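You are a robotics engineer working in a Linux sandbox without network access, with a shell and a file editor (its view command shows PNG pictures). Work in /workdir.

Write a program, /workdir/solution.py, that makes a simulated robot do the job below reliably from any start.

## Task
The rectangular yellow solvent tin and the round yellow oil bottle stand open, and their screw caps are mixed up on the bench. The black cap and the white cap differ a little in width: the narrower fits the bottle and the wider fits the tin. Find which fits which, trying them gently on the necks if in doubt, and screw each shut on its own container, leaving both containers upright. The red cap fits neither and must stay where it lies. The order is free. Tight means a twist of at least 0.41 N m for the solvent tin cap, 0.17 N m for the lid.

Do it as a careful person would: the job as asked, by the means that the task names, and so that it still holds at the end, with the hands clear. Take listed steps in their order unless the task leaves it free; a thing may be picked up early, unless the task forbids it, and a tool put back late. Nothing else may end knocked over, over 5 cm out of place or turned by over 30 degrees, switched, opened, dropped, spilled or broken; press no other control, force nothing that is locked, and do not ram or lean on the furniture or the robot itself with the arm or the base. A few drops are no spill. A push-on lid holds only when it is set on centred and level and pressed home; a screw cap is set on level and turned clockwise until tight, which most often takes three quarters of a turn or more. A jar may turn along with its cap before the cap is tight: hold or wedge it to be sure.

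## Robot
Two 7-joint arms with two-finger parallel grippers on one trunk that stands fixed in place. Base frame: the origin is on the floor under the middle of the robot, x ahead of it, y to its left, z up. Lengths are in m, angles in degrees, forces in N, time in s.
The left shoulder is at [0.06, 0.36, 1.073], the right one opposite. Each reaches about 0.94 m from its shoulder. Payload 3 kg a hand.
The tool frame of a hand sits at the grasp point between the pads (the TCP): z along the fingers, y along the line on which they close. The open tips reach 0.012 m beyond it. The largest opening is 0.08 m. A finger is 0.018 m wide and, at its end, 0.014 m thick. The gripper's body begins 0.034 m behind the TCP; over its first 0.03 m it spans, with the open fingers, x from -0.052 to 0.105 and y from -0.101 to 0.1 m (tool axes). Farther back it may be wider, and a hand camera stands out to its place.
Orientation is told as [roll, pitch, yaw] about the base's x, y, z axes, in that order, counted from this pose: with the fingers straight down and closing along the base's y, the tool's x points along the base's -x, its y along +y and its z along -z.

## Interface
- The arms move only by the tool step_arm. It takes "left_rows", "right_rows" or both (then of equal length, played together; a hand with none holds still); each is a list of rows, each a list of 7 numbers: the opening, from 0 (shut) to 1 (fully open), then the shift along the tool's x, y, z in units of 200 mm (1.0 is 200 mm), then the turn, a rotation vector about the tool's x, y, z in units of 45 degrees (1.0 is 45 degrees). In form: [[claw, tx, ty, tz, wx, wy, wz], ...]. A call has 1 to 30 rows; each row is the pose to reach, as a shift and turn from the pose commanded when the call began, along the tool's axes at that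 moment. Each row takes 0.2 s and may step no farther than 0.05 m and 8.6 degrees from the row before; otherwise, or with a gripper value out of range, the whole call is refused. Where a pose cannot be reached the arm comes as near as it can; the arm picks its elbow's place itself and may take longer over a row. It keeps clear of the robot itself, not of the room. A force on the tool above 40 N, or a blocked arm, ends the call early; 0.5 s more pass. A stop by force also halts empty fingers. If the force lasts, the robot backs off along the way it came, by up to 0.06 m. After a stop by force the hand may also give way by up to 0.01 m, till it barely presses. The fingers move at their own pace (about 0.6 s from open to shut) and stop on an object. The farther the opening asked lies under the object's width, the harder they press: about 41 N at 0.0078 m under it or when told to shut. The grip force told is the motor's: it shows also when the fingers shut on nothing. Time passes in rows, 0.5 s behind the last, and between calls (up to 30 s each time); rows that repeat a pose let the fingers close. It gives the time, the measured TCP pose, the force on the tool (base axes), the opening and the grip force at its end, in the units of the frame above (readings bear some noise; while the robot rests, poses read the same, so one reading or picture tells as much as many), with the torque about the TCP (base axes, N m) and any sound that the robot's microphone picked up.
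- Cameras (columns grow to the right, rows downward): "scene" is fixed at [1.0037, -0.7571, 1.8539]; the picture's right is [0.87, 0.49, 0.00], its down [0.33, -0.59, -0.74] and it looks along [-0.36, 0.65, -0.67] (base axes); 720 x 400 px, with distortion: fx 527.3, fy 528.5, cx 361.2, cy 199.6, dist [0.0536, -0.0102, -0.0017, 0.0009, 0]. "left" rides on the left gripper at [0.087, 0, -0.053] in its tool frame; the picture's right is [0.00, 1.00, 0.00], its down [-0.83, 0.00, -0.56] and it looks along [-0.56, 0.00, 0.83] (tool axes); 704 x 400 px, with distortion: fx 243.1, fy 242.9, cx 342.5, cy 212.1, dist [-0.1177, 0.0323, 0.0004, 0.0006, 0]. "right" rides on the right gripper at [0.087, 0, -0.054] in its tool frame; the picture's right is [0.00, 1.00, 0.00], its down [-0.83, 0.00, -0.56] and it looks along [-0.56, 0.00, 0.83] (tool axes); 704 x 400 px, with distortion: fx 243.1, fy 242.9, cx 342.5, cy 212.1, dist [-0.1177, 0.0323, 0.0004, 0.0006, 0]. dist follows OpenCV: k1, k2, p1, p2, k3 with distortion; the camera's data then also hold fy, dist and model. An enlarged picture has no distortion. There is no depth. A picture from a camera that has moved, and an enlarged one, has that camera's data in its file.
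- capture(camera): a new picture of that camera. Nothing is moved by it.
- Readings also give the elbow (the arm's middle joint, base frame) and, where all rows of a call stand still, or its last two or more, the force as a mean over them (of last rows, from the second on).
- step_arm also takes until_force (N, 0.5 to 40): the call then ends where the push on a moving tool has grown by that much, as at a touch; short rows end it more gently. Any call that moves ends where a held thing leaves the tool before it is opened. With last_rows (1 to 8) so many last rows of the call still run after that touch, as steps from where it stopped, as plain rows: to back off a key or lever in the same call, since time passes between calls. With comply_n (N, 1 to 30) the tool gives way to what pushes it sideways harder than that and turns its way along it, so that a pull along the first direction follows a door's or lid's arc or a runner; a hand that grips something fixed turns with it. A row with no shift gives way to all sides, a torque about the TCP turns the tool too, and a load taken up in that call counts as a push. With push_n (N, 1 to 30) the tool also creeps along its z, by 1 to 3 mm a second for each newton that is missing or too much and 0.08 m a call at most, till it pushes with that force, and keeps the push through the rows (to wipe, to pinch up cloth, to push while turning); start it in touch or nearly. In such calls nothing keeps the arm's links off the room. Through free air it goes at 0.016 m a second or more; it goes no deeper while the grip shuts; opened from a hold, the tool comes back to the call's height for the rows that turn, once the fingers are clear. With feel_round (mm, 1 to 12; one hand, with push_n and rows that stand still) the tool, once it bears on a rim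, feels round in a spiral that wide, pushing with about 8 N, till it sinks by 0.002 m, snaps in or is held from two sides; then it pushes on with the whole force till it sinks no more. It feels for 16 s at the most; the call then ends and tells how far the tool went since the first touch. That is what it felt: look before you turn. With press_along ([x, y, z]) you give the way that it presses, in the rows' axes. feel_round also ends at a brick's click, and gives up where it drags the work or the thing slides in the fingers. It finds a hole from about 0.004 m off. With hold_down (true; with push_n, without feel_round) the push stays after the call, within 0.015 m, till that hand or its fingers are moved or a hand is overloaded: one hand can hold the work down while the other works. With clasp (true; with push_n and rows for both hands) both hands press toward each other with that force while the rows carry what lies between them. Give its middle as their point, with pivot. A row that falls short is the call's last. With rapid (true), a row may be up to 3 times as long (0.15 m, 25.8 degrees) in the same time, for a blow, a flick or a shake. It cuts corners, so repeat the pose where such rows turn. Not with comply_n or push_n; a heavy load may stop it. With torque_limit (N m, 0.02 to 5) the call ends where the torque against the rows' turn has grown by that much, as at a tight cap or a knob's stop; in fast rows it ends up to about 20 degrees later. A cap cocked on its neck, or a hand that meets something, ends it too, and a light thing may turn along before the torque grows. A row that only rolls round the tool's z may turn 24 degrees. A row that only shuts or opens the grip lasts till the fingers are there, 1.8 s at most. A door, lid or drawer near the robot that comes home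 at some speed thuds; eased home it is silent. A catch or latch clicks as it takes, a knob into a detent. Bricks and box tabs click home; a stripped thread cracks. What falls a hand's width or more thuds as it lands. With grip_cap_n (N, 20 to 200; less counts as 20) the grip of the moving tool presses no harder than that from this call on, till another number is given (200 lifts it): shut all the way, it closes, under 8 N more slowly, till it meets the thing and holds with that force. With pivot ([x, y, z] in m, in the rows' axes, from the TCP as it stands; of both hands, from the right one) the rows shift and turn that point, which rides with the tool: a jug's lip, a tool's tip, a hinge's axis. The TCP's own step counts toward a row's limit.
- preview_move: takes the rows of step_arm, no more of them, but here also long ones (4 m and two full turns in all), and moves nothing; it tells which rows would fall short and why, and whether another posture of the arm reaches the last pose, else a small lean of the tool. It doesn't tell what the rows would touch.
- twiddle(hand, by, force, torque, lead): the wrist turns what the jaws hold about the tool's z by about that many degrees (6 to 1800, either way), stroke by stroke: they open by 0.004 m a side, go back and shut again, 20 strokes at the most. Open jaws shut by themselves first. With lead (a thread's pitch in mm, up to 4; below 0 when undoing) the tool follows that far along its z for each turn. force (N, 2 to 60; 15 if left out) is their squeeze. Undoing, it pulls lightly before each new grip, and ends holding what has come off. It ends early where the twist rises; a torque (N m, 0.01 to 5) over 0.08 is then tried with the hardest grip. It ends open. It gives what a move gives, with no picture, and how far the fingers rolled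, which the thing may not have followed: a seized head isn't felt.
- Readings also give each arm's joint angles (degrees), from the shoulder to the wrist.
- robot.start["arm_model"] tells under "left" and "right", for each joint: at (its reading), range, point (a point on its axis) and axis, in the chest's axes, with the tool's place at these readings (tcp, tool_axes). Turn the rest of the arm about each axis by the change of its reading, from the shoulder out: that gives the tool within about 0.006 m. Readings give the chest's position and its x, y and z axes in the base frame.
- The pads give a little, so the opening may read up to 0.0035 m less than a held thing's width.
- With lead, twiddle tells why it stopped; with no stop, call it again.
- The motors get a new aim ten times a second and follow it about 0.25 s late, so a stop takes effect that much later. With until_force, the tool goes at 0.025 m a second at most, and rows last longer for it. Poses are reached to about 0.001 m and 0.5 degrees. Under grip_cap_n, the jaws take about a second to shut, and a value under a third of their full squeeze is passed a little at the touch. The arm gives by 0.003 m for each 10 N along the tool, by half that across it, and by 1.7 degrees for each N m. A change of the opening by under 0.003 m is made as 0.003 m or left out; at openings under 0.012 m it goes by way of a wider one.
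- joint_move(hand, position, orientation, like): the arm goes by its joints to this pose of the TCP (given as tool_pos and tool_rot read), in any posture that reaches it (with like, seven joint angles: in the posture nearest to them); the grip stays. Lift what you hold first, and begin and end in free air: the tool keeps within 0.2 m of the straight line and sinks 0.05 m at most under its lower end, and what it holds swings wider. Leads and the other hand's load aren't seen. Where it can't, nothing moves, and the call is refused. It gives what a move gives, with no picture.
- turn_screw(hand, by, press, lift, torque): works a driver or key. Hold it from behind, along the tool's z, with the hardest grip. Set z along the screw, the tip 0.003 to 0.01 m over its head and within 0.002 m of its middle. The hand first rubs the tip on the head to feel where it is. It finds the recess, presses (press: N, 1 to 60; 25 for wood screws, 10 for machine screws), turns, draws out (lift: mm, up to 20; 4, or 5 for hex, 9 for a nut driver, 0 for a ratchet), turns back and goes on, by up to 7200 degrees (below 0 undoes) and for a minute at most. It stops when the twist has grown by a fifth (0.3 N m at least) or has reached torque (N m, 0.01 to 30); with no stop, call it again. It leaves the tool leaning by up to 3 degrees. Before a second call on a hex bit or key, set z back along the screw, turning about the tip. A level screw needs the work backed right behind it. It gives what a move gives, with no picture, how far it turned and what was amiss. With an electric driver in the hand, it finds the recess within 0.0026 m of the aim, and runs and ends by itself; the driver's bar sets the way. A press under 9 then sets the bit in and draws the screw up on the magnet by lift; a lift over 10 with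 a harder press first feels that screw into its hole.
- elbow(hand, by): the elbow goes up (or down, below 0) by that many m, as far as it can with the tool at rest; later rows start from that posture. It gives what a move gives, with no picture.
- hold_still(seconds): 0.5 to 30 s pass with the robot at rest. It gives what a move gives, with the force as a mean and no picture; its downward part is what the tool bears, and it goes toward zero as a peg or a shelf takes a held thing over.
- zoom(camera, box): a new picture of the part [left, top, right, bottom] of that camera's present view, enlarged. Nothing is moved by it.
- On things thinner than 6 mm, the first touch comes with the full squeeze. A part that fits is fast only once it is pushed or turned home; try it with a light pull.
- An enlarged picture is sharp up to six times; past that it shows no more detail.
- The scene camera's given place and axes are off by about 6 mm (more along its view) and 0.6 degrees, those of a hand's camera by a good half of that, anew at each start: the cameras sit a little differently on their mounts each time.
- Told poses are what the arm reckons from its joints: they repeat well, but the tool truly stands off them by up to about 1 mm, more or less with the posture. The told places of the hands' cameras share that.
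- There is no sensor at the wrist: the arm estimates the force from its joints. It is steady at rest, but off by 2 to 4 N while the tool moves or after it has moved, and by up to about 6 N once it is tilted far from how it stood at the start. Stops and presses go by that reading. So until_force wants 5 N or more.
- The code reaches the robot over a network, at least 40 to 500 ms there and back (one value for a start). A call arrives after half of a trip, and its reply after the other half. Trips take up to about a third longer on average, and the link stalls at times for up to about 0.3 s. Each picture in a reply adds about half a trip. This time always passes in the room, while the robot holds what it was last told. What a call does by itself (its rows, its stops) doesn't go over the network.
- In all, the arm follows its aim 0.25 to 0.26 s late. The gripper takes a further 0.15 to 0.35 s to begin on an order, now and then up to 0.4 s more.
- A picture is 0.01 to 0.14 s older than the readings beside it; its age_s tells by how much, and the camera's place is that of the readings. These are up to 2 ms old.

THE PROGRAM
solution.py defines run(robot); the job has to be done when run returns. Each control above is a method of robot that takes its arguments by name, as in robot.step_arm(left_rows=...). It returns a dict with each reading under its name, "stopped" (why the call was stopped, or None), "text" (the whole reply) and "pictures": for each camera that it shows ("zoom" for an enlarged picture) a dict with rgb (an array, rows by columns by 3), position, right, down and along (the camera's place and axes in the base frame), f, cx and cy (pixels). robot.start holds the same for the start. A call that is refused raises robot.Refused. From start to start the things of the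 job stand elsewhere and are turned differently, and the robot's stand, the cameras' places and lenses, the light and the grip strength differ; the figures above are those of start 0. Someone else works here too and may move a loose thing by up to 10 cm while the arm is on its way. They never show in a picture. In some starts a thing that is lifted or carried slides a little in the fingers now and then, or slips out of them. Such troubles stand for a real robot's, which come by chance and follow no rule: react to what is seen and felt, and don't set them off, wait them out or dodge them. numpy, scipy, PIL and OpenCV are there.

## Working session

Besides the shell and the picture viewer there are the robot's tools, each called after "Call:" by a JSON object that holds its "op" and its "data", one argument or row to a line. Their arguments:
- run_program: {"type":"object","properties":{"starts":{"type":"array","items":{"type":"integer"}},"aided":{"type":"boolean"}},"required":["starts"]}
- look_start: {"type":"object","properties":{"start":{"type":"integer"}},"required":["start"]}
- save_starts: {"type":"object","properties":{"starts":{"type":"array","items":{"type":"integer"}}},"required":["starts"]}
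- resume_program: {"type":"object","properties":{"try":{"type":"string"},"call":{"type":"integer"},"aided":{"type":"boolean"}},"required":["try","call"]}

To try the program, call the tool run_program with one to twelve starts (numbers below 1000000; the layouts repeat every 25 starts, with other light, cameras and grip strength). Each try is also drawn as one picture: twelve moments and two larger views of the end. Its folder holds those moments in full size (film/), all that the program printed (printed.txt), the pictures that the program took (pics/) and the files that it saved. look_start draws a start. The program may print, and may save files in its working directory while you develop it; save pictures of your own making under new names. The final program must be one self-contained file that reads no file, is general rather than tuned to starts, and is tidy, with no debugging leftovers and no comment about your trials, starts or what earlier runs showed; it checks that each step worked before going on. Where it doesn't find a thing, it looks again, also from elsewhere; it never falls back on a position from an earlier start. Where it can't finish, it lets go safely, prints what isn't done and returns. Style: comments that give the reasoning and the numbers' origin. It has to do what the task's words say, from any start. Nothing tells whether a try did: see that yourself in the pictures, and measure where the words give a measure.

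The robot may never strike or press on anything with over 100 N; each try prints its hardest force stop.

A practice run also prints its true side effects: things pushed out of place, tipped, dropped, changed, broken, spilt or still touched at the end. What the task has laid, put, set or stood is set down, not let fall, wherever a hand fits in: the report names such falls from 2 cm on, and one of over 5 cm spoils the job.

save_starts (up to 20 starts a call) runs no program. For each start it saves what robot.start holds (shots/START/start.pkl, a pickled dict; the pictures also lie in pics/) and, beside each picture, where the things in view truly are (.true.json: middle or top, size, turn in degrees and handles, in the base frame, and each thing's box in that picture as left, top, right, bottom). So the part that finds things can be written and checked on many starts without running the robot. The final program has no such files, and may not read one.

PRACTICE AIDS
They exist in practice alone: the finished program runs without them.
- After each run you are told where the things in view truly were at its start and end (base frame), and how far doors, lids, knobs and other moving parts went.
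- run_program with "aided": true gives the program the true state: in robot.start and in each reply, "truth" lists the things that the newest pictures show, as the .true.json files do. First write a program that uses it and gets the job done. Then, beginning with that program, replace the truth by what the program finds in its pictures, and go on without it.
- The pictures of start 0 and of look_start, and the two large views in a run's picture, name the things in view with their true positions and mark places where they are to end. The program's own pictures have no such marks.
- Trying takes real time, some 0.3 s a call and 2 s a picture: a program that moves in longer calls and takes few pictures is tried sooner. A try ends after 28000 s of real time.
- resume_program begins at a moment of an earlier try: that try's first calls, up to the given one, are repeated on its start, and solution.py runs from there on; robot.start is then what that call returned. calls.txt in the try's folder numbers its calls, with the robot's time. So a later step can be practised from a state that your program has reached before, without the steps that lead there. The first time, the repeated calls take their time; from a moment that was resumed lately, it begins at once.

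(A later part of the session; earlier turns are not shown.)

```bash
cd /workdir; cat > tab.py <<'E'
import json,pickle,sys,glob,os
for n in range(40):
    if not os.path.exists(f'shots/{n}'): continue
    s=pickle.load(open(f'shots/{n}/start.pkl','rb'))
    th={}
    for c in ['scene','left','right']:
        for t in json.load(open(f'shots/{n}/pics/000_{c}.true.json'))['things']:
            th.setdefault((t['name'],tuple(t['centre'])),[t,''])[1]+=c[0]
    print('==',n,s['left_tool_pos'],s['left_tool_rot'],s['right_tool_pos'],s['right_tool_rot'],s['chest position'],s['chest axes'][0],s['pictures']['scene']['position'])
    for k,(t,c) in sorted(th.items()):
        print('   ',t['name'],t['centre'],t['size'],t['yaw'],t['foot_top_z'],c, {a:b for a,b in t.items() if a not in('name','centre','size','yaw','foot_top_z','box','tilt')} or '')
E
python3 tab.py | head -215
```

```text
== 0 [0.612, 0.2158, 1.2762] [0.0, -0.1, 0.0] [0.4945, -0.262, 1.1757] [0.0, -0.1, 0.0] [0.0003, -0.0, 1.0731] [1.0, -0.0002, 0.0] [ 1.0037 -0.7571  1.8539]
    lemon oil bottle [0.737, -0.18, 0.934] [0.062, 0.062, 0.148] -175.0 [0.86, 1.008] slr 
    lid [0.67, 0.137, 0.871] [0.035, 0.035, 0.022] -90.0 [0.86, 0.882] slr 
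    lid [0.7, 0.357, 0.868] [0.03, 0.03, 0.016] -90.0 [0.86, 0.876] slr 
    small glass jar [0.71, -0.35, 0.895] [0.06, 0.058, 0.07] -90.0 [0.86, 0.93] slr 
    solvent tin cap [0.7, -0.063, 0.867] [0.033, 0.033, 0.014] -90.0 [0.86, 0.874] slr 
    spare pickup [0.735, -0.45, 0.868] [0.084, 0.029, 0.017] -98.0 [0.86, 0.877] slr 
    yellow solvent tin [0.745, 0.043, 0.951] [0.111, 0.061, 0.183] 165.0 [0.86, 1.043] slr 
== 1 [0.4925, 0.1814, 1.2551] [0.0, 0.0, 0.0] [0.4547, -0.2403, 1.1832] [0.0, 0.0, 0.0] [-0.0002, -0.0, 1.0729] [1.0, -0.0002, 0.0] [1.155  0.4721 1.5005]
    lemon oil bottle [0.809, -0.229, 0.934] [0.062, 0.062, 0.148] 131.0 [0.86, 1.008] slr 
    lid [0.67, 0.04, 0.871] [0.035, 0.035, 0.022] -90.0 [0.86, 0.882] slr 
    lid [0.7, 0.26, 0.868] [0.03, 0.03, 0.016] -90.0 [0.86, 0.876] slr 
    small glass jar [0.71, -0.4, 0.895] [0.06, 0.058, 0.07] -90.0 [0.86, 0.93] slr 
    solvent tin cap [0.7, -0.16, 0.867] [0.033, 0.033, 0.014] -90.0 [0.86, 0.874] slr 
    yellow solvent tin [0.655, 0.149, 0.951] [0.111, 0.061, 0.183] -113.0 [0.86, 1.043] slr 
== 2 [0.5159, 0.3518, 1.1848] [0.0, 0.0, 0.0] [0.5748, -0.1449, 1.2061] [0.0, 0.0, 0.0] [0.0, -0.0001, 1.073] [1.0, -0.0002, 0.0] [ 1.1838 -0.3013  1.4771]
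    lemon oil bottle [0.814, -0.085, 0.934] [0.062, 0.062, 0.148] -81.0 [0.86, 1.008] slr 
    lid [0.67, 0.151, 0.871] [0.035, 0.035, 0.022] -90.0 [0.86, 0.882] slr 
    lid [0.7, 0.371, 0.868] [0.03, 0.03, 0.016] -90.0 [0.86, 0.876] slr 
    small glass jar [0.71, -0.4, 0.895] [0.06, 0.058, 0.07] -90.0 [0.86, 0.93] slr 
    solvent tin cap [0.7, -0.049, 0.867] [0.033, 0.033, 0.014] -90.0 [0.86, 0.874] slr 
    yellow solvent tin [0.71, 0.245, 0.951] [0.111, 0.061, 0.183] -123.0 [0.86, 1.043] slr 
== 3 [0.644, 0.1376, 1.214] [-0.1, -0.1, 0.0] [0.593, -0.3668, 1.2187] [0.0, 0.1, 0.1] [-0.0, 0.0001, 1.0729] [1.0, 0.0, 0.0] [ 0.8607 -0.9588  1.7684]
    lemon oil bottle [0.622, -0.193, 0.934] [0.062, 0.062, 0.148] 43.0 [0.86, 1.008] slr 
    lid [0.67, -0.099, 0.871] [0.035, 0.035, 0.022] -90.0 [0.86, 0.882] slr 
    lid [0.7, 0.121, 0.868] [0.03, 0.03, 0.016] -90.0 [0.86, 0.876] slr 
    small glass jar [0.71, -0.45, 0.895] [0.06, 0.058, 0.07] -90.0 [0.86, 0.93] slr 
    solvent tin cap [0.7, -0.299, 0.867] [0.033, 0.033, 0.014] -90.0 [0.86, 0.874] slr 
    spare pickup [0.736, -0.549, 0.868] [0.084, 0.029, 0.017] -98.0 [0.86, 0.877] slr 
    yellow solvent tin [0.784, 0.063, 0.951] [0.111, 0.061, 0.183] -106.0 [0.86, 1.043] slr 
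== 4 [0.4782, 0.2733, 1.1967] [0.0, 0.0, 0.0] [0.5845, -0.2111, 1.2409] [-0.1, -0.1, -0.1] [0.0001, -0.0, 1.073] [1.0, -0.0002, 0.0] [0.9509 0.3899 1.6971]
    lemon oil bottle [0.753, -0.023, 0.934] [0.062, 0.062, 0.148] -100.0 [0.86, 1.008] slr 
    lid [0.67, 0.029, 0.871] [0.035, 0.035, 0.022] -90.0 [0.86, 0.882] slr 
    lid [0.7, 0.249, 0.868] [0.03, 0.03, 0.016] -90.0 [0.86, 0.876] slr 
    small glass jar [0.71, -0.4, 0.895] [0.06, 0.058, 0.07] -90.0 [0.86, 0.93] slr 
    solvent tin cap [0.7, -0.171, 0.867] [0.033, 0.033, 0.014] -90.0 [0.86, 0.874] slr 
    yellow solvent tin [0.81, 0.087, 0.951] [0.111, 0.061, 0.183] -88.0 [0.86, 1.043] slr 
== 5 [0.4458, 0.2579, 1.2777] [0.0, 0.0, 0.0] [0.557, -0.234, 1.2358] [0.1, 0.0, 0.0] [0.0001, 0.0, 1.0729] [1.0, -0.0002, 0.0] [ 0.7986 -0.6454  1.5521]
    lemon oil bottle [0.867, 0.023, 0.934] [0.062, 0.062, 0.148] 53.0 [0.86, 1.008] slr 
    solvent tin cap [0.75, -0.134, 0.867] [0.033, 0.033, 0.014] -90.0 [0.86, 0.874] slr 
    yellow solvent tin [0.811, 0.15, 0.951] [0.111, 0.061, 0.183] 64.0 [0.86, 1.043] slr 
== 6 [0.5404, 0.1626, 1.1764] [0.1, 0.0, 0.1] [0.5057, -0.3339, 1.2263] [0.0, -0.1, 0.0] [-0.0, -0.0001, 1.073] [1.0, -0.0002, 0.0] [ 0.8951 -0.9003  1.8087]
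    lemon oil bottle [0.76, -0.253, 0.934] [0.062, 0.062, 0.148] -178.0 [0.86, 1.008] slr 
    lid [0.62, -0.006, 0.871] [0.035, 0.035, 0.022] -90.0 [0.86, 0.882] slr 
    lid [0.65, 0.214, 0.868] [0.03, 0.03, 0.016] -90.0 [0.86, 0.876] slr 
    small glass jar [0.66, -0.35, 0.895] [0.06, 0.058, 0.07] -90.0 [0.86, 0.93] slr 
    solvent tin cap [0.65, -0.206, 0.867] [0.033, 0.033, 0.014] -90.0 [0.86, 0.874] slr 
    spare pickup [0.685, -0.45, 0.868] [0.084, 0.029, 0.017] -98.0 [0.86, 0.877] slr 
    yellow solvent tin [0.719, 0.023, 0.951] [0.111, 0.061, 0.183] 15.0 [0.86, 1.043] slr 
== 7 [0.4958, 0.2922, 1.2553] [0.0, 0.1, 0.1] [0.5545, -0.0762, 1.2663] [0.0, 0.0, -0.1] [0.0, 0.0001, 1.073] [1.0, -0.0002, 0.0] [ 0.9345 -0.4436  1.5791]
    lemon oil bottle [0.718, -0.048, 0.934] [0.062, 0.062, 0.148] 115.0 [0.86, 1.008] slr 
    lid [0.72, 0.07, 0.871] [0.035, 0.035, 0.022] -90.0 [0.86, 0.882] slr 
    solvent tin cap [0.75, -0.13, 0.867] [0.033, 0.033, 0.014] -90.0 [0.86, 0.874] slr 
    yellow solvent tin [0.768, 0.428, 0.951] [0.111, 0.061, 0.183] -16.0 [0.86, 1.043] slr 
== 8 [0.4063, 0.3614, 1.2036] [0.0, 0.0, -0.1] [0.4819, -0.0562, 1.2796] [0.0, 0.1, -0.2] [0.0001, 0.0001, 1.0731] [1.0, -0.0002, 0.0] [0.722  0.6955 1.7254]
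    lemon oil bottle [0.75, 0.111, 0.934] [0.062, 0.062, 0.148] -3.0 [0.86, 1.008] slr 
    lid [0.7, 0.351, 0.868] [0.03, 0.03, 0.016] -90.0 [0.86, 0.876] slr 
    yellow solvent tin [0.752, 0.467, 0.951] [0.111, 0.061, 0.183] 19.0 [0.86, 1.043] slr 
== 9 [0.5378, 0.1711, 1.2817] [0.0, -0.1, -0.1] [0.5548, -0.2559, 1.2456] [0.0, 0.0, 0.0] [-0.0002, 0.0001, 1.0731] [1.0, -0.0002, 0.0] [ 1.0926 -0.2331  1.6689]
    lemon oil bottle [0.633, -0.026, 0.934] [0.062, 0.062, 0.148] -62.0 [0.86, 1.008] slr 
    lid [0.67, 0.071, 0.871] [0.035, 0.035, 0.022] -90.0 [0.86, 0.882] slr 
    small glass jar [0.71, -0.4, 0.895] [0.06, 0.058, 0.07] -90.0 [0.86, 0.93] slr 
    solvent tin cap [0.7, -0.129, 0.867] [0.033, 0.033, 0.014] -90.0 [0.86, 0.874] slr 
    yellow solvent tin [0.777, -0.056, 0.951] [0.111, 0.061, 0.183] -78.0 [0.86, 1.043] slr 
== 10 [0.4832, 0.1989, 1.2422] [0.0, 0.0, 0.0] [0.5015, -0.2129, 1.2234] [0.0, 0.0, 0.0] [-0.0, -0.0001, 1.0732] [1.0, 0.0, 0.0] [1.0519 0.3195 1.6702]
    lemon oil bottle [0.787, -0.112, 0.934] [0.062, 0.062, 0.148] 23.0 [0.86, 1.008] slr 
    lid [0.683, 0.05, 0.871] [0.035, 0.035, 0.022] -90.0 [0.86, 0.882] slr 
    lid [0.713, 0.27, 0.868] [0.03, 0.03, 0.016] -90.0 [0.86, 0.876] slr 
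    small glass jar [0.76, -0.35, 0.895] [0.06, 0.058, 0.07] -90.0 [0.86, 0.93] slr 
    solvent tin cap [0.713, -0.15, 0.867] [0.033, 0.033, 0.014] -90.0 [0.86, 0.874] slr 
    yellow solvent tin [0.692, 0.152, 0.951] [0.111, 0.061, 0.183] 151.0 [0.86, 1.043] slr 
== 11 [0.4953, 0.1647, 1.2723] [0.0, 0.1, 0.0] [0.5326, -0.3186, 1.2598] [0.0, 0.0, 0.0] [-0.0001, 0.0001, 1.0729] [1.0, 0.0, 0.0] [ 0.9435 -0.487   1.641 ]
    lemon oil bottle [0.712, -0.23, 0.934] [0.062, 0.062, 0.148] -48.0 [0.86, 1.008] slr 
    small glass jar [0.71, -0.45, 0.895] [0.06, 0.058, 0.07] -90.0 [0.86, 0.93] slr 
    solvent tin cap [0.7, -0.307, 0.867] [0.033, 0.033, 0.014] -90.0 [0.86, 0.874] slr 
    yellow solvent tin [0.663, -0.024, 0.951] [0.111, 0.061, 0.183] 178.0 [0.86, 1.043] slr 
== 12 [0.5722, 0.1247, 1.2294] [0.2, 0.0, 0.0] [0.4599, -0.2674, 1.2042] [0.0, -0.1, -0.1] [0.0001, 0.0001, 1.0729] [1.0, -0.0002, 0.0] [ 1.1735 -0.088   1.6443]
    lemon oil bottle [0.756, -0.286, 0.934] [0.062, 0.062, 0.148] -72.0 [0.86, 1.008] slr 
    lid [0.62, -0.071, 0.871] [0.035, 0.035, 0.022] -90.0 [0.86, 0.882] slr 
    lid [0.65, 0.149, 0.868] [0.03, 0.03, 0.016] -90.0 [0.86, 0.876] slr 
    small glass jar [0.66, -0.4, 0.895] [0.06, 0.058, 0.07] -90.0 [0.86, 0.93] slr 
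    solvent tin cap [0.65, -0.271, 0.867] [0.033, 0.033, 0.014] -90.0 [0.86, 0.874] slr 
    yellow solvent tin [0.684, 0.033, 0.951] [0.111, 0.061, 0.183] -4.0 [0.86, 1.043] slr 
== 13 [0.4911, 0.1997, 1.2708] [0.0, -0.1, 0.0] [0.5774, -0.1397, 1.2] [0.0, 0.0, 0.0] [0.0001, 0.0, 1.073] [1.0, -0.0002, 0.0] [ 0.8669 -0.477   1.5966]
    lemon oil bottle [0.682, -0.1, 0.934] [0.062, 0.062, 0.148] 28.0 [0.86, 1.008] slr 
    lid [0.62, 0.016, 0.871] [0.035, 0.035, 0.022] -90.0 [0.86, 0.882] slr 
    lid [0.65, 0.236, 0.868] [0.03, 0.03, 0.016] -90.0 [0.86, 0.876] slr 
    small glass jar [0.66, -0.35, 0.895] [0.06, 0.058, 0.07] -90.0 [0.86, 0.93] slr 
    solvent tin cap [0.65, -0.184, 0.867] [0.033, 0.033, 0.014] -90.0 [0.86, 0.874] slr 
    yellow solvent tin [0.738, 0.22, 0.951] [0.111, 0.061, 0.183] 21.0 [0.86, 1.043] slr 
== 14 [0.5261, 0.3279, 1.2462] [0.0, 0.0, 0.0] [0.4649, -0.1403, 1.2613] [0.0, 0.0, 0.0] [0.0, 0.0, 1.0731] [1.0, 0.0, 0.0] [0.9287 0.7254 1.5733]
    lemon oil bottle [0.818, 0.036, 0.934] [0.062, 0.062, 0.148] 96.0 [0.86, 1.008] slr 
    lid [0.67, 0.175, 0.871] [0.035, 0.035, 0.022] -90.0 [0.86, 0.882] slr 
    lid [0.7, 0.395, 0.868] [0.03, 0.03, 0.016] -90.0 [0.86, 0.876] slr 
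    yellow solvent tin [0.78, 0.219, 0.951] [0.111, 0.061, 0.183] -49.0 [0.86, 1.043] slr 
== 15 [0.6137, 0.0911, 1.1978] [0.0, 0.1, 0.0] [0.4532, -0.3557, 1.1988] [0.0, 0.1, 0.1] [0.0001, 0.0, 1.0732] [1.0, -0.0002, 0.0] [ 0.8279 -0.6145  1.6471]
    lemon oil bottle [0.637, -0.351, 0.934] [0.062, 0.062, 0.148] 177.0 [0.86, 1.008] slr 
    lid [0.67, -0.103, 0.871] [0.035, 0.035, 0.022] -90.0 [0.86, 0.882] slr 
    lid [0.7, 0.117, 0.868] [0.03, 0.03, 0.016] -90.0 [0.86, 0.876] slr 
    small glass jar [0.71, -0.45, 0.895] [0.06, 0.058, 0.07] -90.0 [0.86, 0.93] slr 
    solvent tin cap [0.7, -0.303, 0.867] [0.033, 0.033, 0.014] -90.0 [0.86, 0.874] slr 
    yellow solvent tin [0.79, 0.102, 0.951] [0.111, 0.061, 0.183] -11.0 [0.86, 1.043] slr 
== 16 [0.6287, 0.2616, 1.2435] [0.0, 0.0, 0.0] [0.488, -0.2893, 1.1929] [0.0, 0.0, 0.0] [-0.0, 0.0, 1.073] [1.0, 0.0, 0.0] [ 1.1432 -0.1586  1.744 ]
    lemon oil bottle [0.812, -0.195, 0.934] [0.062, 0.062, 0.148] -117.0 [0.86, 1.008] slr 
    lid [0.72, -0.127, 0.871] [0.035, 0.035, 0.022] -90.0 [0.86, 0.882] slr 
    lid [0.75, 0.093, 0.868] [0.03, 0.03, 0.016] -90.0 [0.86, 0.876] slr 
    small glass jar [0.76, -0.4, 0.895] [0.06, 0.058, 0.07] -90.0 [0.86, 0.93] slr 
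    solvent tin cap [0.75, -0.327, 0.867] [0.033, 0.033, 0.014] -90.0 [0.86, 0.874] slr 
    yellow solvent tin [0.787, 0.183, 0.951] [0.111, 0.061, 0.183] 60.0 [0.86, 1.043] slr 
== 17 [0.5056, 0.3173, 1.2693] [0.0, 0.0, 0.0] [0.5215, -0.1855, 1.1978] [-0.1, 0.0, 0.0] [0.0001, -0.0002, 1.0729] [1.0, -0.0002, 0.0] [0.7891 0.681  1.5586]
    lemon oil bottle [0.807, -0.053, 0.934] [0.062, 0.062, 0.148] -16.0 [0.86, 1.008] slr 
    lid [0.7, 0.32, 0.868] [0.03, 0.03, 0.016] -90.0 [0.86, 0.876] slr 
    small glass jar [0.71, -0.35, 0.895] [0.06, 0.058, 0.07] -90.0 [0.86, 0.93] slr 
    solvent tin cap [0.7, -0.1, 0.867] [0.033, 0.033, 0.014] -90.0 [0.86, 0.874] slr 
    yellow solvent tin [0.767, 0.117, 0.951] [0.111, 0.061, 0.183] 84.0 [0.86, 1.043] slr 
== 18 [0.5533, 0.3223, 1.1955] [0.0, 0.0, -0.1] [0.6147, -0.1094, 1.1816] [0.0, 0.0, -0.1] [0.0, 0.0, 1.073] [1.0, -0.0002, 0.0] [ 1.1015 -0.3937  1.6222]
    lemon oil bottle [0.716, -0.234, 0.934] [0.062, 0.062, 0.148] -83.0 [0.86, 1.008] slr 
    lid [0.67, 0.094, 0.871] [0.035, 0.035, 0.022] -90.0 [0.86, 0.882] slr 
    lid [0.7, 0.314, 0.868] [0.03, 0.03, 0.016] -90.0 [0.86, 0.876] slr 
    small glass jar [0.71, -0.35, 0.895] [0.06, 0.058, 0.07] -90.0 [0.86, 0.93] slr 
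    solvent tin cap [0.7, -0.106, 0.867] [0.033, 0.033, 0.014] -90.0 [0.86, 0.874] slr 
    yellow solvent tin [0.732, 0.431, 0.951] [0.111, 0.061, 0.183] -18.0 [0.86, 1.043] slr 
== 19 [0.6213, 0.1552, 1.2438] [0.0, 0.0, -0.1] [0.4658, -0.2952, 1.2736] [0.0, 0.1, 0.0] [0.0, -0.0002, 1.0728] [1.0, 0.0, 0.0] [ 1.0776 -0.3511  1.6175]
    lemon oil bottle [0.743, -0.243, 0.934] [0.062, 0.062, 0.148] 143.0 [0.86, 1.008] slr 
    lid [0.62, -0.085, 0.871] [0.035, 0.035, 0.022] -90.0 [0.86, 0.882] slr 
    lid [0.65, 0.135, 0.868] [0.03, 0.03, 0.016] -90.0 [0.86, 0.876] slr 
    small glass jar [0.66, -0.35, 0.895] [0.06, 0.058, 0.07] -90.0 [0.86, 0.93] slr 
    solvent tin cap [0.65, -0.285, 0.867] [0.033, 0.033, 0.014] -90.0 [0.86, 0.874] slr 
    yellow solvent tin [0.59, 0.038, 0.951] [0.111, 0.061, 0.183] 59.0 [0.86, 1.043] slr 
== 20 [0.5725, 0.3858, 1.2701] [0.1, -0.1, 0.0] [0.5671, -0.0748, 1.2746] [0.0, 0.0, 0.0] [0.0001, -0.0001, 1.0731] [1.0, 0.0, 0.0] [ 1.0226 -0.3073  1.5391]
    lemon oil bottle [0.786, 0.058, 0.934] [0.062, 0.062, 0.148] 9.0 [0.86, 1.008] slr 
    lid [0.67, 0.21, 0.871] [0.035, 0.035, 0.022] -90.0 [0.86, 0.882] slr 
    lid [0.7, 0.43, 0.868] [0.03, 0.03, 0.016] -90.0 [0.86, 0.876] slr 
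    solvent tin cap [0.7, 0.01, 0.867] [0.033, 0.033, 0.014] -90.0 [0.86, 0.874] slr 
    yellow solvent tin [0.637, 0.327, 0.951] [0.111, 0.061, 0.183] 107.0 [0.86, 1.043] slr 
== 21 [0.4479, 0.2817, 1.2401] [0.1, 0.0, 0.0] [0.5123, -0.0564, 1.2775] [0.1, 0.1, 0.1] [-0.0, -0.0, 1.073] [1.0, 0.0, 0.0] [1.0675 0.1981 1.7389]
    lemon oil bottle [0.713, -0.047, 0.934] [0.062, 0.062, 0.148] 76.0 [0.86, 1.008] slr 
    lid [0.62, 0.073, 0.871] [0.035, 0.035, 0.022] -90.0 [0.86, 0.882] slr 
    lid [0.65, 0.293, 0.868] [0.03, 0.03, 0.016] -90.0 [0.86, 0.876] slr 
    solvent tin cap [0.65, -0.127, 0.867] [0.033, 0.033, 0.014] -90.0 [0.86, 0.874] slr 
    yellow solvent tin [0.672, 0.38, 0.951] [0.111, 0.061, 0.183] -43.0 [0.86, 1.043] slr 
== 22 [0.5435, 0.4372, 1.2445] [0.1, 0.0, 0.0] [0.5155, -0.1074, 1.2813] [0.0, 0.0, 0.0] [0.0001, -0.0001, 1.0731] [1.0, -0.0002, 0.0] [1.1767 0.4145 1.7101]
    lemon oil bottle [0.765, -0.148, 0.934] [0.062, 0.062, 0.148] -39.0 [0.86, 1.008] slr 
    lid [0.65, 0.368, 0.868] [0.03, 0.03, 0.016] -90.0 [0.86, 0.876] slr 
    solvent tin cap [0.65, -0.052, 0.867] [0.033, 0.033, 0.014] -90.0 [0.86, 0.874] slr 
    yellow solvent tin [0.749, 0.462, 0.951] [0.111, 0.061, 0.183] 74.0 [0.86, 1.043] slr 
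== 23 [0.498, 0.1653, 1.2634] [0.0, 0.0, 0.0] [0.5191, -0.3754, 1.1977] [-0.1, 0.1, 0.1] [-0.0, -0.0001, 1.0731] [1.0, 0.0, 0.0] [ 1.0708 -0.2087  1.7502]
    lemon oil bottle [0.774, -0.155, 0.934] [0.062, 0.062, 0.148] 168.0 [0.86, 1.008] slr 
    lid [0.67, -0.118, 0.871] [0.035, 0.035, 0.022] -90.0 [0.86, 0.882] slr 
    lid [0.7, 0.102, 0.868] [0.03, 0.03, 0.016] -90.0 [0.86, 0.876] slr 
    small glass jar [0.71, -0.4, 0.895] [0.06, 0.058, 0.07] -90.0 [0.86, 0.93] slr 
    solvent tin cap [0.7, -0.318, 0.867] [0.033, 0.033, 0.014] -90.0 [0.86, 0.874] slr 
    spare pickup [0.736, -0.499, 0.868] [0.084, 0.029, 0.017] -98.0 [0.86, 0.877] slr 
    yellow solvent tin [0.724, -0.018, 0.951] [0.111, 0.061, 0.183] 52.0 [0.86, 1.043] slr 
== 24 [0.3963, 0.3864, 1.2407] [0.0, 0.0, 0.0] [0.5562, -0.067, 1.2094] [0.0, 0.0, -0.1] [0.0, 0.0, 1.0731] [1.0, -0.0002, 0.0] [1.0186 0.755  1.49  ]
    lemon oil bottle [0.812, 0.111, 0.934] [0.062, 0.062, 0.148] 32.0 [0.86, 1.008] slr 
    solvent tin cap [0.75, 0.032, 0.867] [0.033, 0.033, 0.014] -90.0 [0.86, 0.874] slr 
    yellow solvent tin [0.777, 0.326, 0.951] [0.111, 0.061, 0.183] 42.0 [0.86, 1.043] slr 
== 25 [0.5711, 0.1965, 1.2571] [0.0, 0.1, 0.2] [0.5165, -0.1753, 1.2604] [0.0, 0.0, 0.0] [0.0001, 0.0001, 1.0731] [1.0, -0.0002, 0.0] [ 0.7896 -0.5059  1.6204]
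    lemon oil bottle [0.737, -0.18, 0.934] [0.062, 0.062, 0.148] -175.0 [0.86, 1.008] slr 
    lid [0.67, 0.137, 0.871] [0.035, 0.035, 0.022] -90.0 [0.86, 0.882] slr 
    lid [0.7, 0.357, 0.868] [0.03, 0.03, 0.016] -90.0 [0.86, 0.876] slr 
    solvent tin cap [0.7, -0.063, 0.867] [0.033, 0.033, 0.014] -90.0 [0.86, 0.874] slr 
    yellow solvent tin [0.745, 0.043, 0.951] [0.111, 0.061, 0.183] 165.0 [0.86, 1.043] slr 
== 26 [0.4499, 0.1805, 1.2803] [0.1, 0.0, 0.0] [0.6253, -0.2144, 1.2221] [0.0, 0.0, 0.0] [0.0001, -0.0, 1.073] [1.0, -0.0002, 0.0] [0.7694 0.52   1.7211]
    lemon oil bottle [0.809, -0.229, 0.934] [0.062, 0.062, 0.148] 131.0 [0.86, 1.008] slr 
    lid [0.67, 0.04, 0.871] [0.035, 0.035, 0.022] -90.0 [0.86, 0.882] slr 
    small glass jar [0.71, -0.4, 0.895] [0.06, 0.058, 0.07] -90.0 [0.86, 0.93] slr 
    solvent tin cap [0.7, -0.16, 0.867] [0.033, 0.033, 0.014] -90.0 [0.86, 0.874] slr 
    yellow solvent tin [0.655, 0.149, 0.951] [0.111, 0.061, 0.183] -113.0 [0.86, 1.043] slr 
== 27 [0.61, 0.3095, 1.2276] [0.0, 0.0, 0.0] [0.4757, -0.0966, 1.2481] [0.0, 0.0, -0.1] [0.0001, -0.0001, 1.0731] [1.0, -0.0002, 0.0] [ 1.0928 -0.2432  1.6344]
    lemon oil bottle [0.814, -0.085, 0.934] [0.062, 0.062, 0.148] -81.0 [0.86, 1.008] slr 
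    lid [0.67, 0.151, 0.871] [0.035, 0.035, 0.022] -90.0 [0.86, 0.882] slr 
    lid [0.7, 0.371, 0.868] [0.03, 0.03, 0.016] -90.0 [0.86, 0.876] slr 
    solvent tin cap [0.7, -0.049, 0.867] [0.033, 0.033, 0.014] -90.0 [0.86, 0.874] slr 
    yellow solvent tin [0.71, 0.245, 0.951] [0.111, 0.061, 0.183] -123.0 [0.86, 1.043] slr 
== 28 [0.6157, 0.1939, 1.2427] [0.0, 0.0, 0.0] [0.5685, -0.3348, 1.2758] [0.0, 0.0, 0.0] [0.0, -0.0, 1.073] [1.0, 0.0, 0.0] [1.1134 0.0382 1.6577]
    lemon oil bottle [0.622, -0.193, 0.934] [0.062, 0.062, 0.148] 43.0 [0.86, 1.008] slr 
    lid [0.7, 0.121, 0.868] [0.03, 0.03, 0.016] -90.0 [0.86, 0.876] slr 
    small glass jar [0.71, -0.45, 0.895] [0.06, 0.058, 0.07] -90.0 [0.86, 0.93] slr 
    solvent tin cap [0.7, -0.299, 0.867] [0.033, 0.033, 0.014] -90.0 [0.86, 0.874] slr 
    yellow solvent tin [0.784, 0.063, 0.951] [0.111, 0.061, 0.183] -106.0 [0.86, 1.043] slr 
== 29 [0.5167, 0.208, 1.2527] [0.0, 0.0, 0.0] [0.5707, -0.233, 1.2006] [0.0, 0.0, 0.0] [0.0002, -0.0, 1.0732] [1.0, -0.0002, 0.0] [0.997  0.3863 1.656 ]
    lemon oil bottle [0.753, -0.023, 0.934] [0.062, 0.062, 0.148] -100.0 [0.86, 1.008] slr 
    lid [0.67, 0.029, 0.871] [0.035, 0.035, 0.022] -90.0 [0.86, 0.882] slr 
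    lid [0.7, 0.249, 0.868] [0.03, 0.03, 0.016] -90.0 [0.86, 0.876] slr 
    small glass jar [0.71, -0.4, 0.895] [0.06, 0.058, 0.07] -90.0 [0.86, 0.93] slr 
    solvent tin cap [0.7, -0.171, 0.867] [0.033, 0.033, 0.014] -90.0 [0.86, 0.874] slr 
    yellow solvent tin [0.81, 0.087, 0.951] [0.111, 0.061, 0.183] -88.0 [0.86, 1.043] slr 
== 30 [0.5901, 0.2544, 1.2822] [0.0, 0.0, 0.0] [0.6318, -0.1808, 1.2474] [0.0, 0.0, -0.1] [-0.0002, 0.0, 1.0731] [1.0, -0.0002, 0.0] [1.0328 0.6115 1.4744]
    lemon oil bottle [0.867, 0.023, 0.934] [0.062, 0.062, 0.148] 53.0 [0.86, 1.008] slr 
    lid [0.75, 0.286, 0.868] [0.03, 0.03, 0.016] -90.0 [0.86, 0.876] slr 
    solvent tin cap [0.75, -0.134, 0.867] [0.033, 0.033, 0.014] -90.0 [0.86, 0.874] slr 
    yellow solvent tin [0.811, 0.15, 0.951] [0.111, 0.061, 0.183] 64.0 [0.86, 1.043] slr 
== 31 [0.5653, 0.1588, 1.2016] [0.1, -0.1, -0.2] [0.5261, -0.2548, 1.2062] [0.0, 0.0, 0.1] [0.0, 0.0, 1.0729] [1.0, -0.0002, 0.0] [1.3783 0.4025 1.8252]
    lemon oil bottle [0.76, -0.253, 0.934] [0.062, 0.062, 0.148] -178.0 [0.86, 1.008] slr 
    lid [0.62, -0.006, 0.871] [0.035, 0.035, 0.022] -90.0 [0.86, 0.882] slr 
    lid [0.65, 0.214, 0.868] [0.03, 0.03, 0.016] -90.0 [0.86, 0.876] slr 
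    small glass jar [0.66, -0.35, 0.895] [0.06, 0.058, 0.07] -90.0 [0.86, 0.93] slr 
    solvent tin cap [0.65, -0.206, 0.867] [0.033, 0.033, 0.014] -90.0 [0.86, 0.874] slr 
    spare pickup [0.685, -0.45, 0.868] [0.084, 0.029, 0.017] -98.0 [0.86, 0.877] slr 
    yellow solvent tin [0.719, 0.023, 0.951] [0.111, 0.061, 0.183] 15.0 [0.86, 1.043] slr 
== 32 [0.4814, 0.3576, 1.2137] [0.0, 0.0, 0.0] [0.5247, -0.1057, 1.2638] [0.0, -0.1, 0.0] [-0.0, -0.0001, 1.0731] [1.0, -0.0002, 0.0] [ 0.7974 -0.5291  1.5229]
    lemon oil bottle [0.718, -0.048, 0.934] [0.062, 0.062, 0.148] 115.0 [0.86, 1.008] slr 
    lid [0.75, 0.29, 0.868] [0.03, 0.03, 0.016] -90.0 [0.86, 0.876] slr 
    yellow solvent tin [0.768, 0.428, 0.951] [0.111, 0.061, 0.183] -16.0 [0.86, 1.043] slr 
== 33 [0.4767, 0.3951, 1.2538] [0.0, 0.0, 0.0] [0.5178, -0.0611, 1.1928] [0.0, 0.0, 0.0] [-0.0, 0.0001, 1.073] [1.0, -0.0002, 0.0] [ 1.0471 -0.2622  1.6658]
    lemon oil bottle [0.75, 0.111, 0.934] [0.062, 0.062, 0.148] -3.0 [0.86, 1.008] slr 
    lid [0.67, 0.131, 0.871] [0.035, 0.035, 0.022] -90.0 [0.86, 0.882] slr 
    lid [0.7, 0.351, 0.868] [0.03, 0.03, 0.016] -90.0 [0.86, 0.876] slr 
    solvent tin cap [0.7, -0.069, 0.867] [0.033, 0.033, 0.014] -90.0 [0.86, 0.874] slr 
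    yellow solvent tin [0.752, 0.467, 0.951] [0.111, 0.061, 0.183] 19.0 [0.86, 1.043] slr 
== 34 [0.5, 0.1831, 1.224] [0.0, 0.2, 0.0] [0.6019, -0.3196, 1.2384] [0.0, 0.0, 0.0] [0.0001, -0.0001, 1.073] [1.0, 0.0, 0.0] [ 0.9512 -0.512   1.6451]
    lemon oil bottle [0.633, -0.026, 0.934] [0.062, 0.062, 0.148] -62.0 [0.86, 1.008] slr 
    lid [0.67, 0.071, 0.871] [0.035, 0.035, 0.022] -90.0 [0.86, 0.882] slr Traceback (most recent call last):
  File "/workdir/tab.py", line 11, in <module>
    print('   ',t['name'],t['centre'],t['size'],t['yaw'],t['foot_top_z'],c, {a:b for a,b in t.items() if a not in('name','centre','size','yaw','foot_top_z','box','tilt')} or '')
                                      ~^^^^^^^^
KeyError: 'size'
```

```bash
cd /workdir; grep -l -v size shots/3[4-9]/pics/*.true.json; cat shots/34/pics/000_*.true.json; cat > mont.py <<'E'
import sys,numpy as np,cv2
def mont(files,out,cols=2,scale=1.0):
    ims=[cv2.imread(f) if isinstance(f,str) else f for f in files]
    h=max(i.shape[0] for i in ims); w=max(i.shape[1] for i in ims)
    rows=(len(ims)+cols-1)//cols
    M=np.zeros((rows*h,cols*w,3),np.uint8)
    for k,i in enumerate(ims):
        M[(k//cols)*h:(k//cols)*h+i.shape[0],(k%cols)*w:(k%cols)*w+i.shape[1]]=i
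    if scale!=1: M=cv2.resize(M,None,fx=scale,fy=scale,interpolation=cv2.INTER_AREA if scale<1 else cv2.INTER_CUBIC)
    cv2.imwrite(out,M)
if __name__=='__main__':
    mont(sys.argv[4:],sys.argv[1],int(sys.argv[2]),float(sys.argv[3]))
E
mkdir -p v; python3 mont.py v/a.png 3 0.9 shots/{1,2,3,5}/pics/000_{scene,right,left}.png;  python3 mont.py v/b.png 3 0.9 shots/{8,9,19,22}/pics/000_{scene,right,left}.png
```

```text
{"time_s": 0.0, "things": [{"name": "yellow solvent tin", "centre": [0.777, -0.056, 0.951], "size": [0.111, 0.061, 0.183], "yaw": -77.0, "tilt": 0, "foot_top_z": [0.86, 1.043], "box": [170, 226, 267, 315]}, {"name": "lemon oil bottle", "centre": [0.633, -0.026, 0.934], "size": [0.062, 0.062, 0.148], "yaw": -62.0, "tilt": 0, "foot_top_z": [0.86, 1.008], "box": [193, 169, 251, 238]}, {"name": "small glass jar", "centre": [0.71, -0.4, 0.895], "size": [0.06, 0.058, 0.07], "yaw": -90.0, "tilt": 0, "foot_top_z": [0.86, 0.93], "box": [46, 206, 105, 245]}, {"name": "lid", "centre": [0.67, 0.071, 0.871], "size": [0.035, 0.035, 0.022], "yaw": -90.0, "tilt": 0, "foot_top_z": [0.86, 0.882], "box": [277, 192, 296, 212]}, {"name": "lid", "centre": [0.7, 0.291, 0.868], "size": [0.03, 0.03, 0.016], "yaw": -90.0, "tilt": 0, "foot_top_z": [0.86, 0.876], "box": [388, 206, 404, 223]}, {"name": "solvent tin cap", "centre": [0.7, -0.129, 0.867], "size": [0.033, 0.033, 0.014], "yaw": -90.0, "tilt": 0, "foot_top_z": [0.86, 0.874], "box": [188, 206, 198, 221]}, {"name": "spare pickup", "centre": [0.736, -0.499, 0.868], "size": [0.084, 0.029, 0.017], "yaw": -98.0, "tilt": 0, "foot_top_z": [0.86, 0.877], "box": [37, 218, 56, 231]}]}{"time_s": 0.0, "things": [{"name": "yellow solvent tin", "centre": [0.777, -0.056, 0.951], "size": [0.111, 0.061, 0.183], "yaw": -77.0, "tilt": 0, "foot_top_z":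 [0.86, 1.043], "box": [441, 183, 548, 276]}, {"name": "lemon oil bottle", "centre": [0.633, -0.026, 0.934], "size": [0.062, 0.062, 0.148], "yaw": -62.0, "tilt": 0, "foot_top_z": [0.86, 1.008], "box": [485, 116, 569, 174]}, {"name": "small glass jar", "centre": [0.71, -0.4, 0.895], "size": [0.06, 0.058, 0.07], "yaw": -90.0, "tilt": 0, "foot_top_z": [0.86, 0.93], "box": [278, 156, 316, 202]}, {"name": "lid", "centre": [0.67, 0.071, 0.871], "size": [0.035, 0.035, 0.022], "yaw": -90.0, "tilt": 0, "foot_top_z": [0.86, 0.882]}, {"name": "lid", "centre": [0.7, 0.291, 0.868], "size": [0.03, 0.03, 0.016], "yaw": -90.0, "tilt": 0, "foot_top_z": [0.86, 0.876], "box": [622, 163, 649, 179]}, {"name": "solvent tin cap", "centre": [0.7, -0.129, 0.867], "size": [0.033, 0.033, 0.014], "yaw": -90.0, "tilt": 0, "foot_top_z": [0.86, 0.874], "box": [433, 157, 452, 176]}, {"name": "spare pickup", "centre": [0.736, -0.499, 0.868], "size": [0.084, 0.029, 0.017], "yaw": -98.0, "tilt": 0, "foot_top_z": [0.86, 0.877], "box": [234, 174, 276, 192]}]}{"time_s": 0.0, "things": [{"name": "yellow solvent tin", "centre": [0.777, -0.056, 0.951], "size": [0.111, 0.061, 0.183], "yaw": -77.0, "tilt": 0, "foot_top_z": [0.86, 1.043], "box": [414, 259, 485, 392]}, {"name": "lemon oil bottle", "centre": [0.633, -0.026, 0.934], "size": [0.062, 0.062, 0.148], "yaw": -62.0, "tilt": 0, "foot_top_z": [0.86, 1.008], "box": [363, 241, 400, 315]}, {"name": "small glass jar", "centre": [0.71, -0.4, 0.895], "size": [0.06, 0.058, 0.07], "yaw": -90.0, "tilt": 0, "foot_top_z": [0.86, 0.93]}, {"name": "lid", "centre": [0.67, 0.071, 0.871], "size": [0.035, 0.035, 0.022], "yaw": -90.0, "tilt": 0, "foot_top_z": [0.86, 0.882], "box": [417, 263, 436, 285]}, {"name": "lid", "centre": [0.7, 0.291, 0.868], "size": [0.03, 0.03, 0.016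], "yaw": -90.0, "tilt": 0, "foot_top_z": [0.86, 0.876], "box": [486, 208, 502, 223]}, {"name": "solvent tin cap", "centre": [0.7, -0.129, 0.867], "size": [0.033, 0.033, 0.014], "yaw": -90.0, "tilt": 0, "foot_top_z": [0.86, 0.874], "box": [368, 351, 388, 374]}, {"name": "spare pickup", "centre": [0.736, -0.499, 0.868], "size": [0.084, 0.029, 0.017], "yaw": -98.0, "tilt": 0, "foot_top_z": [0.86, 0.877]}]}
```

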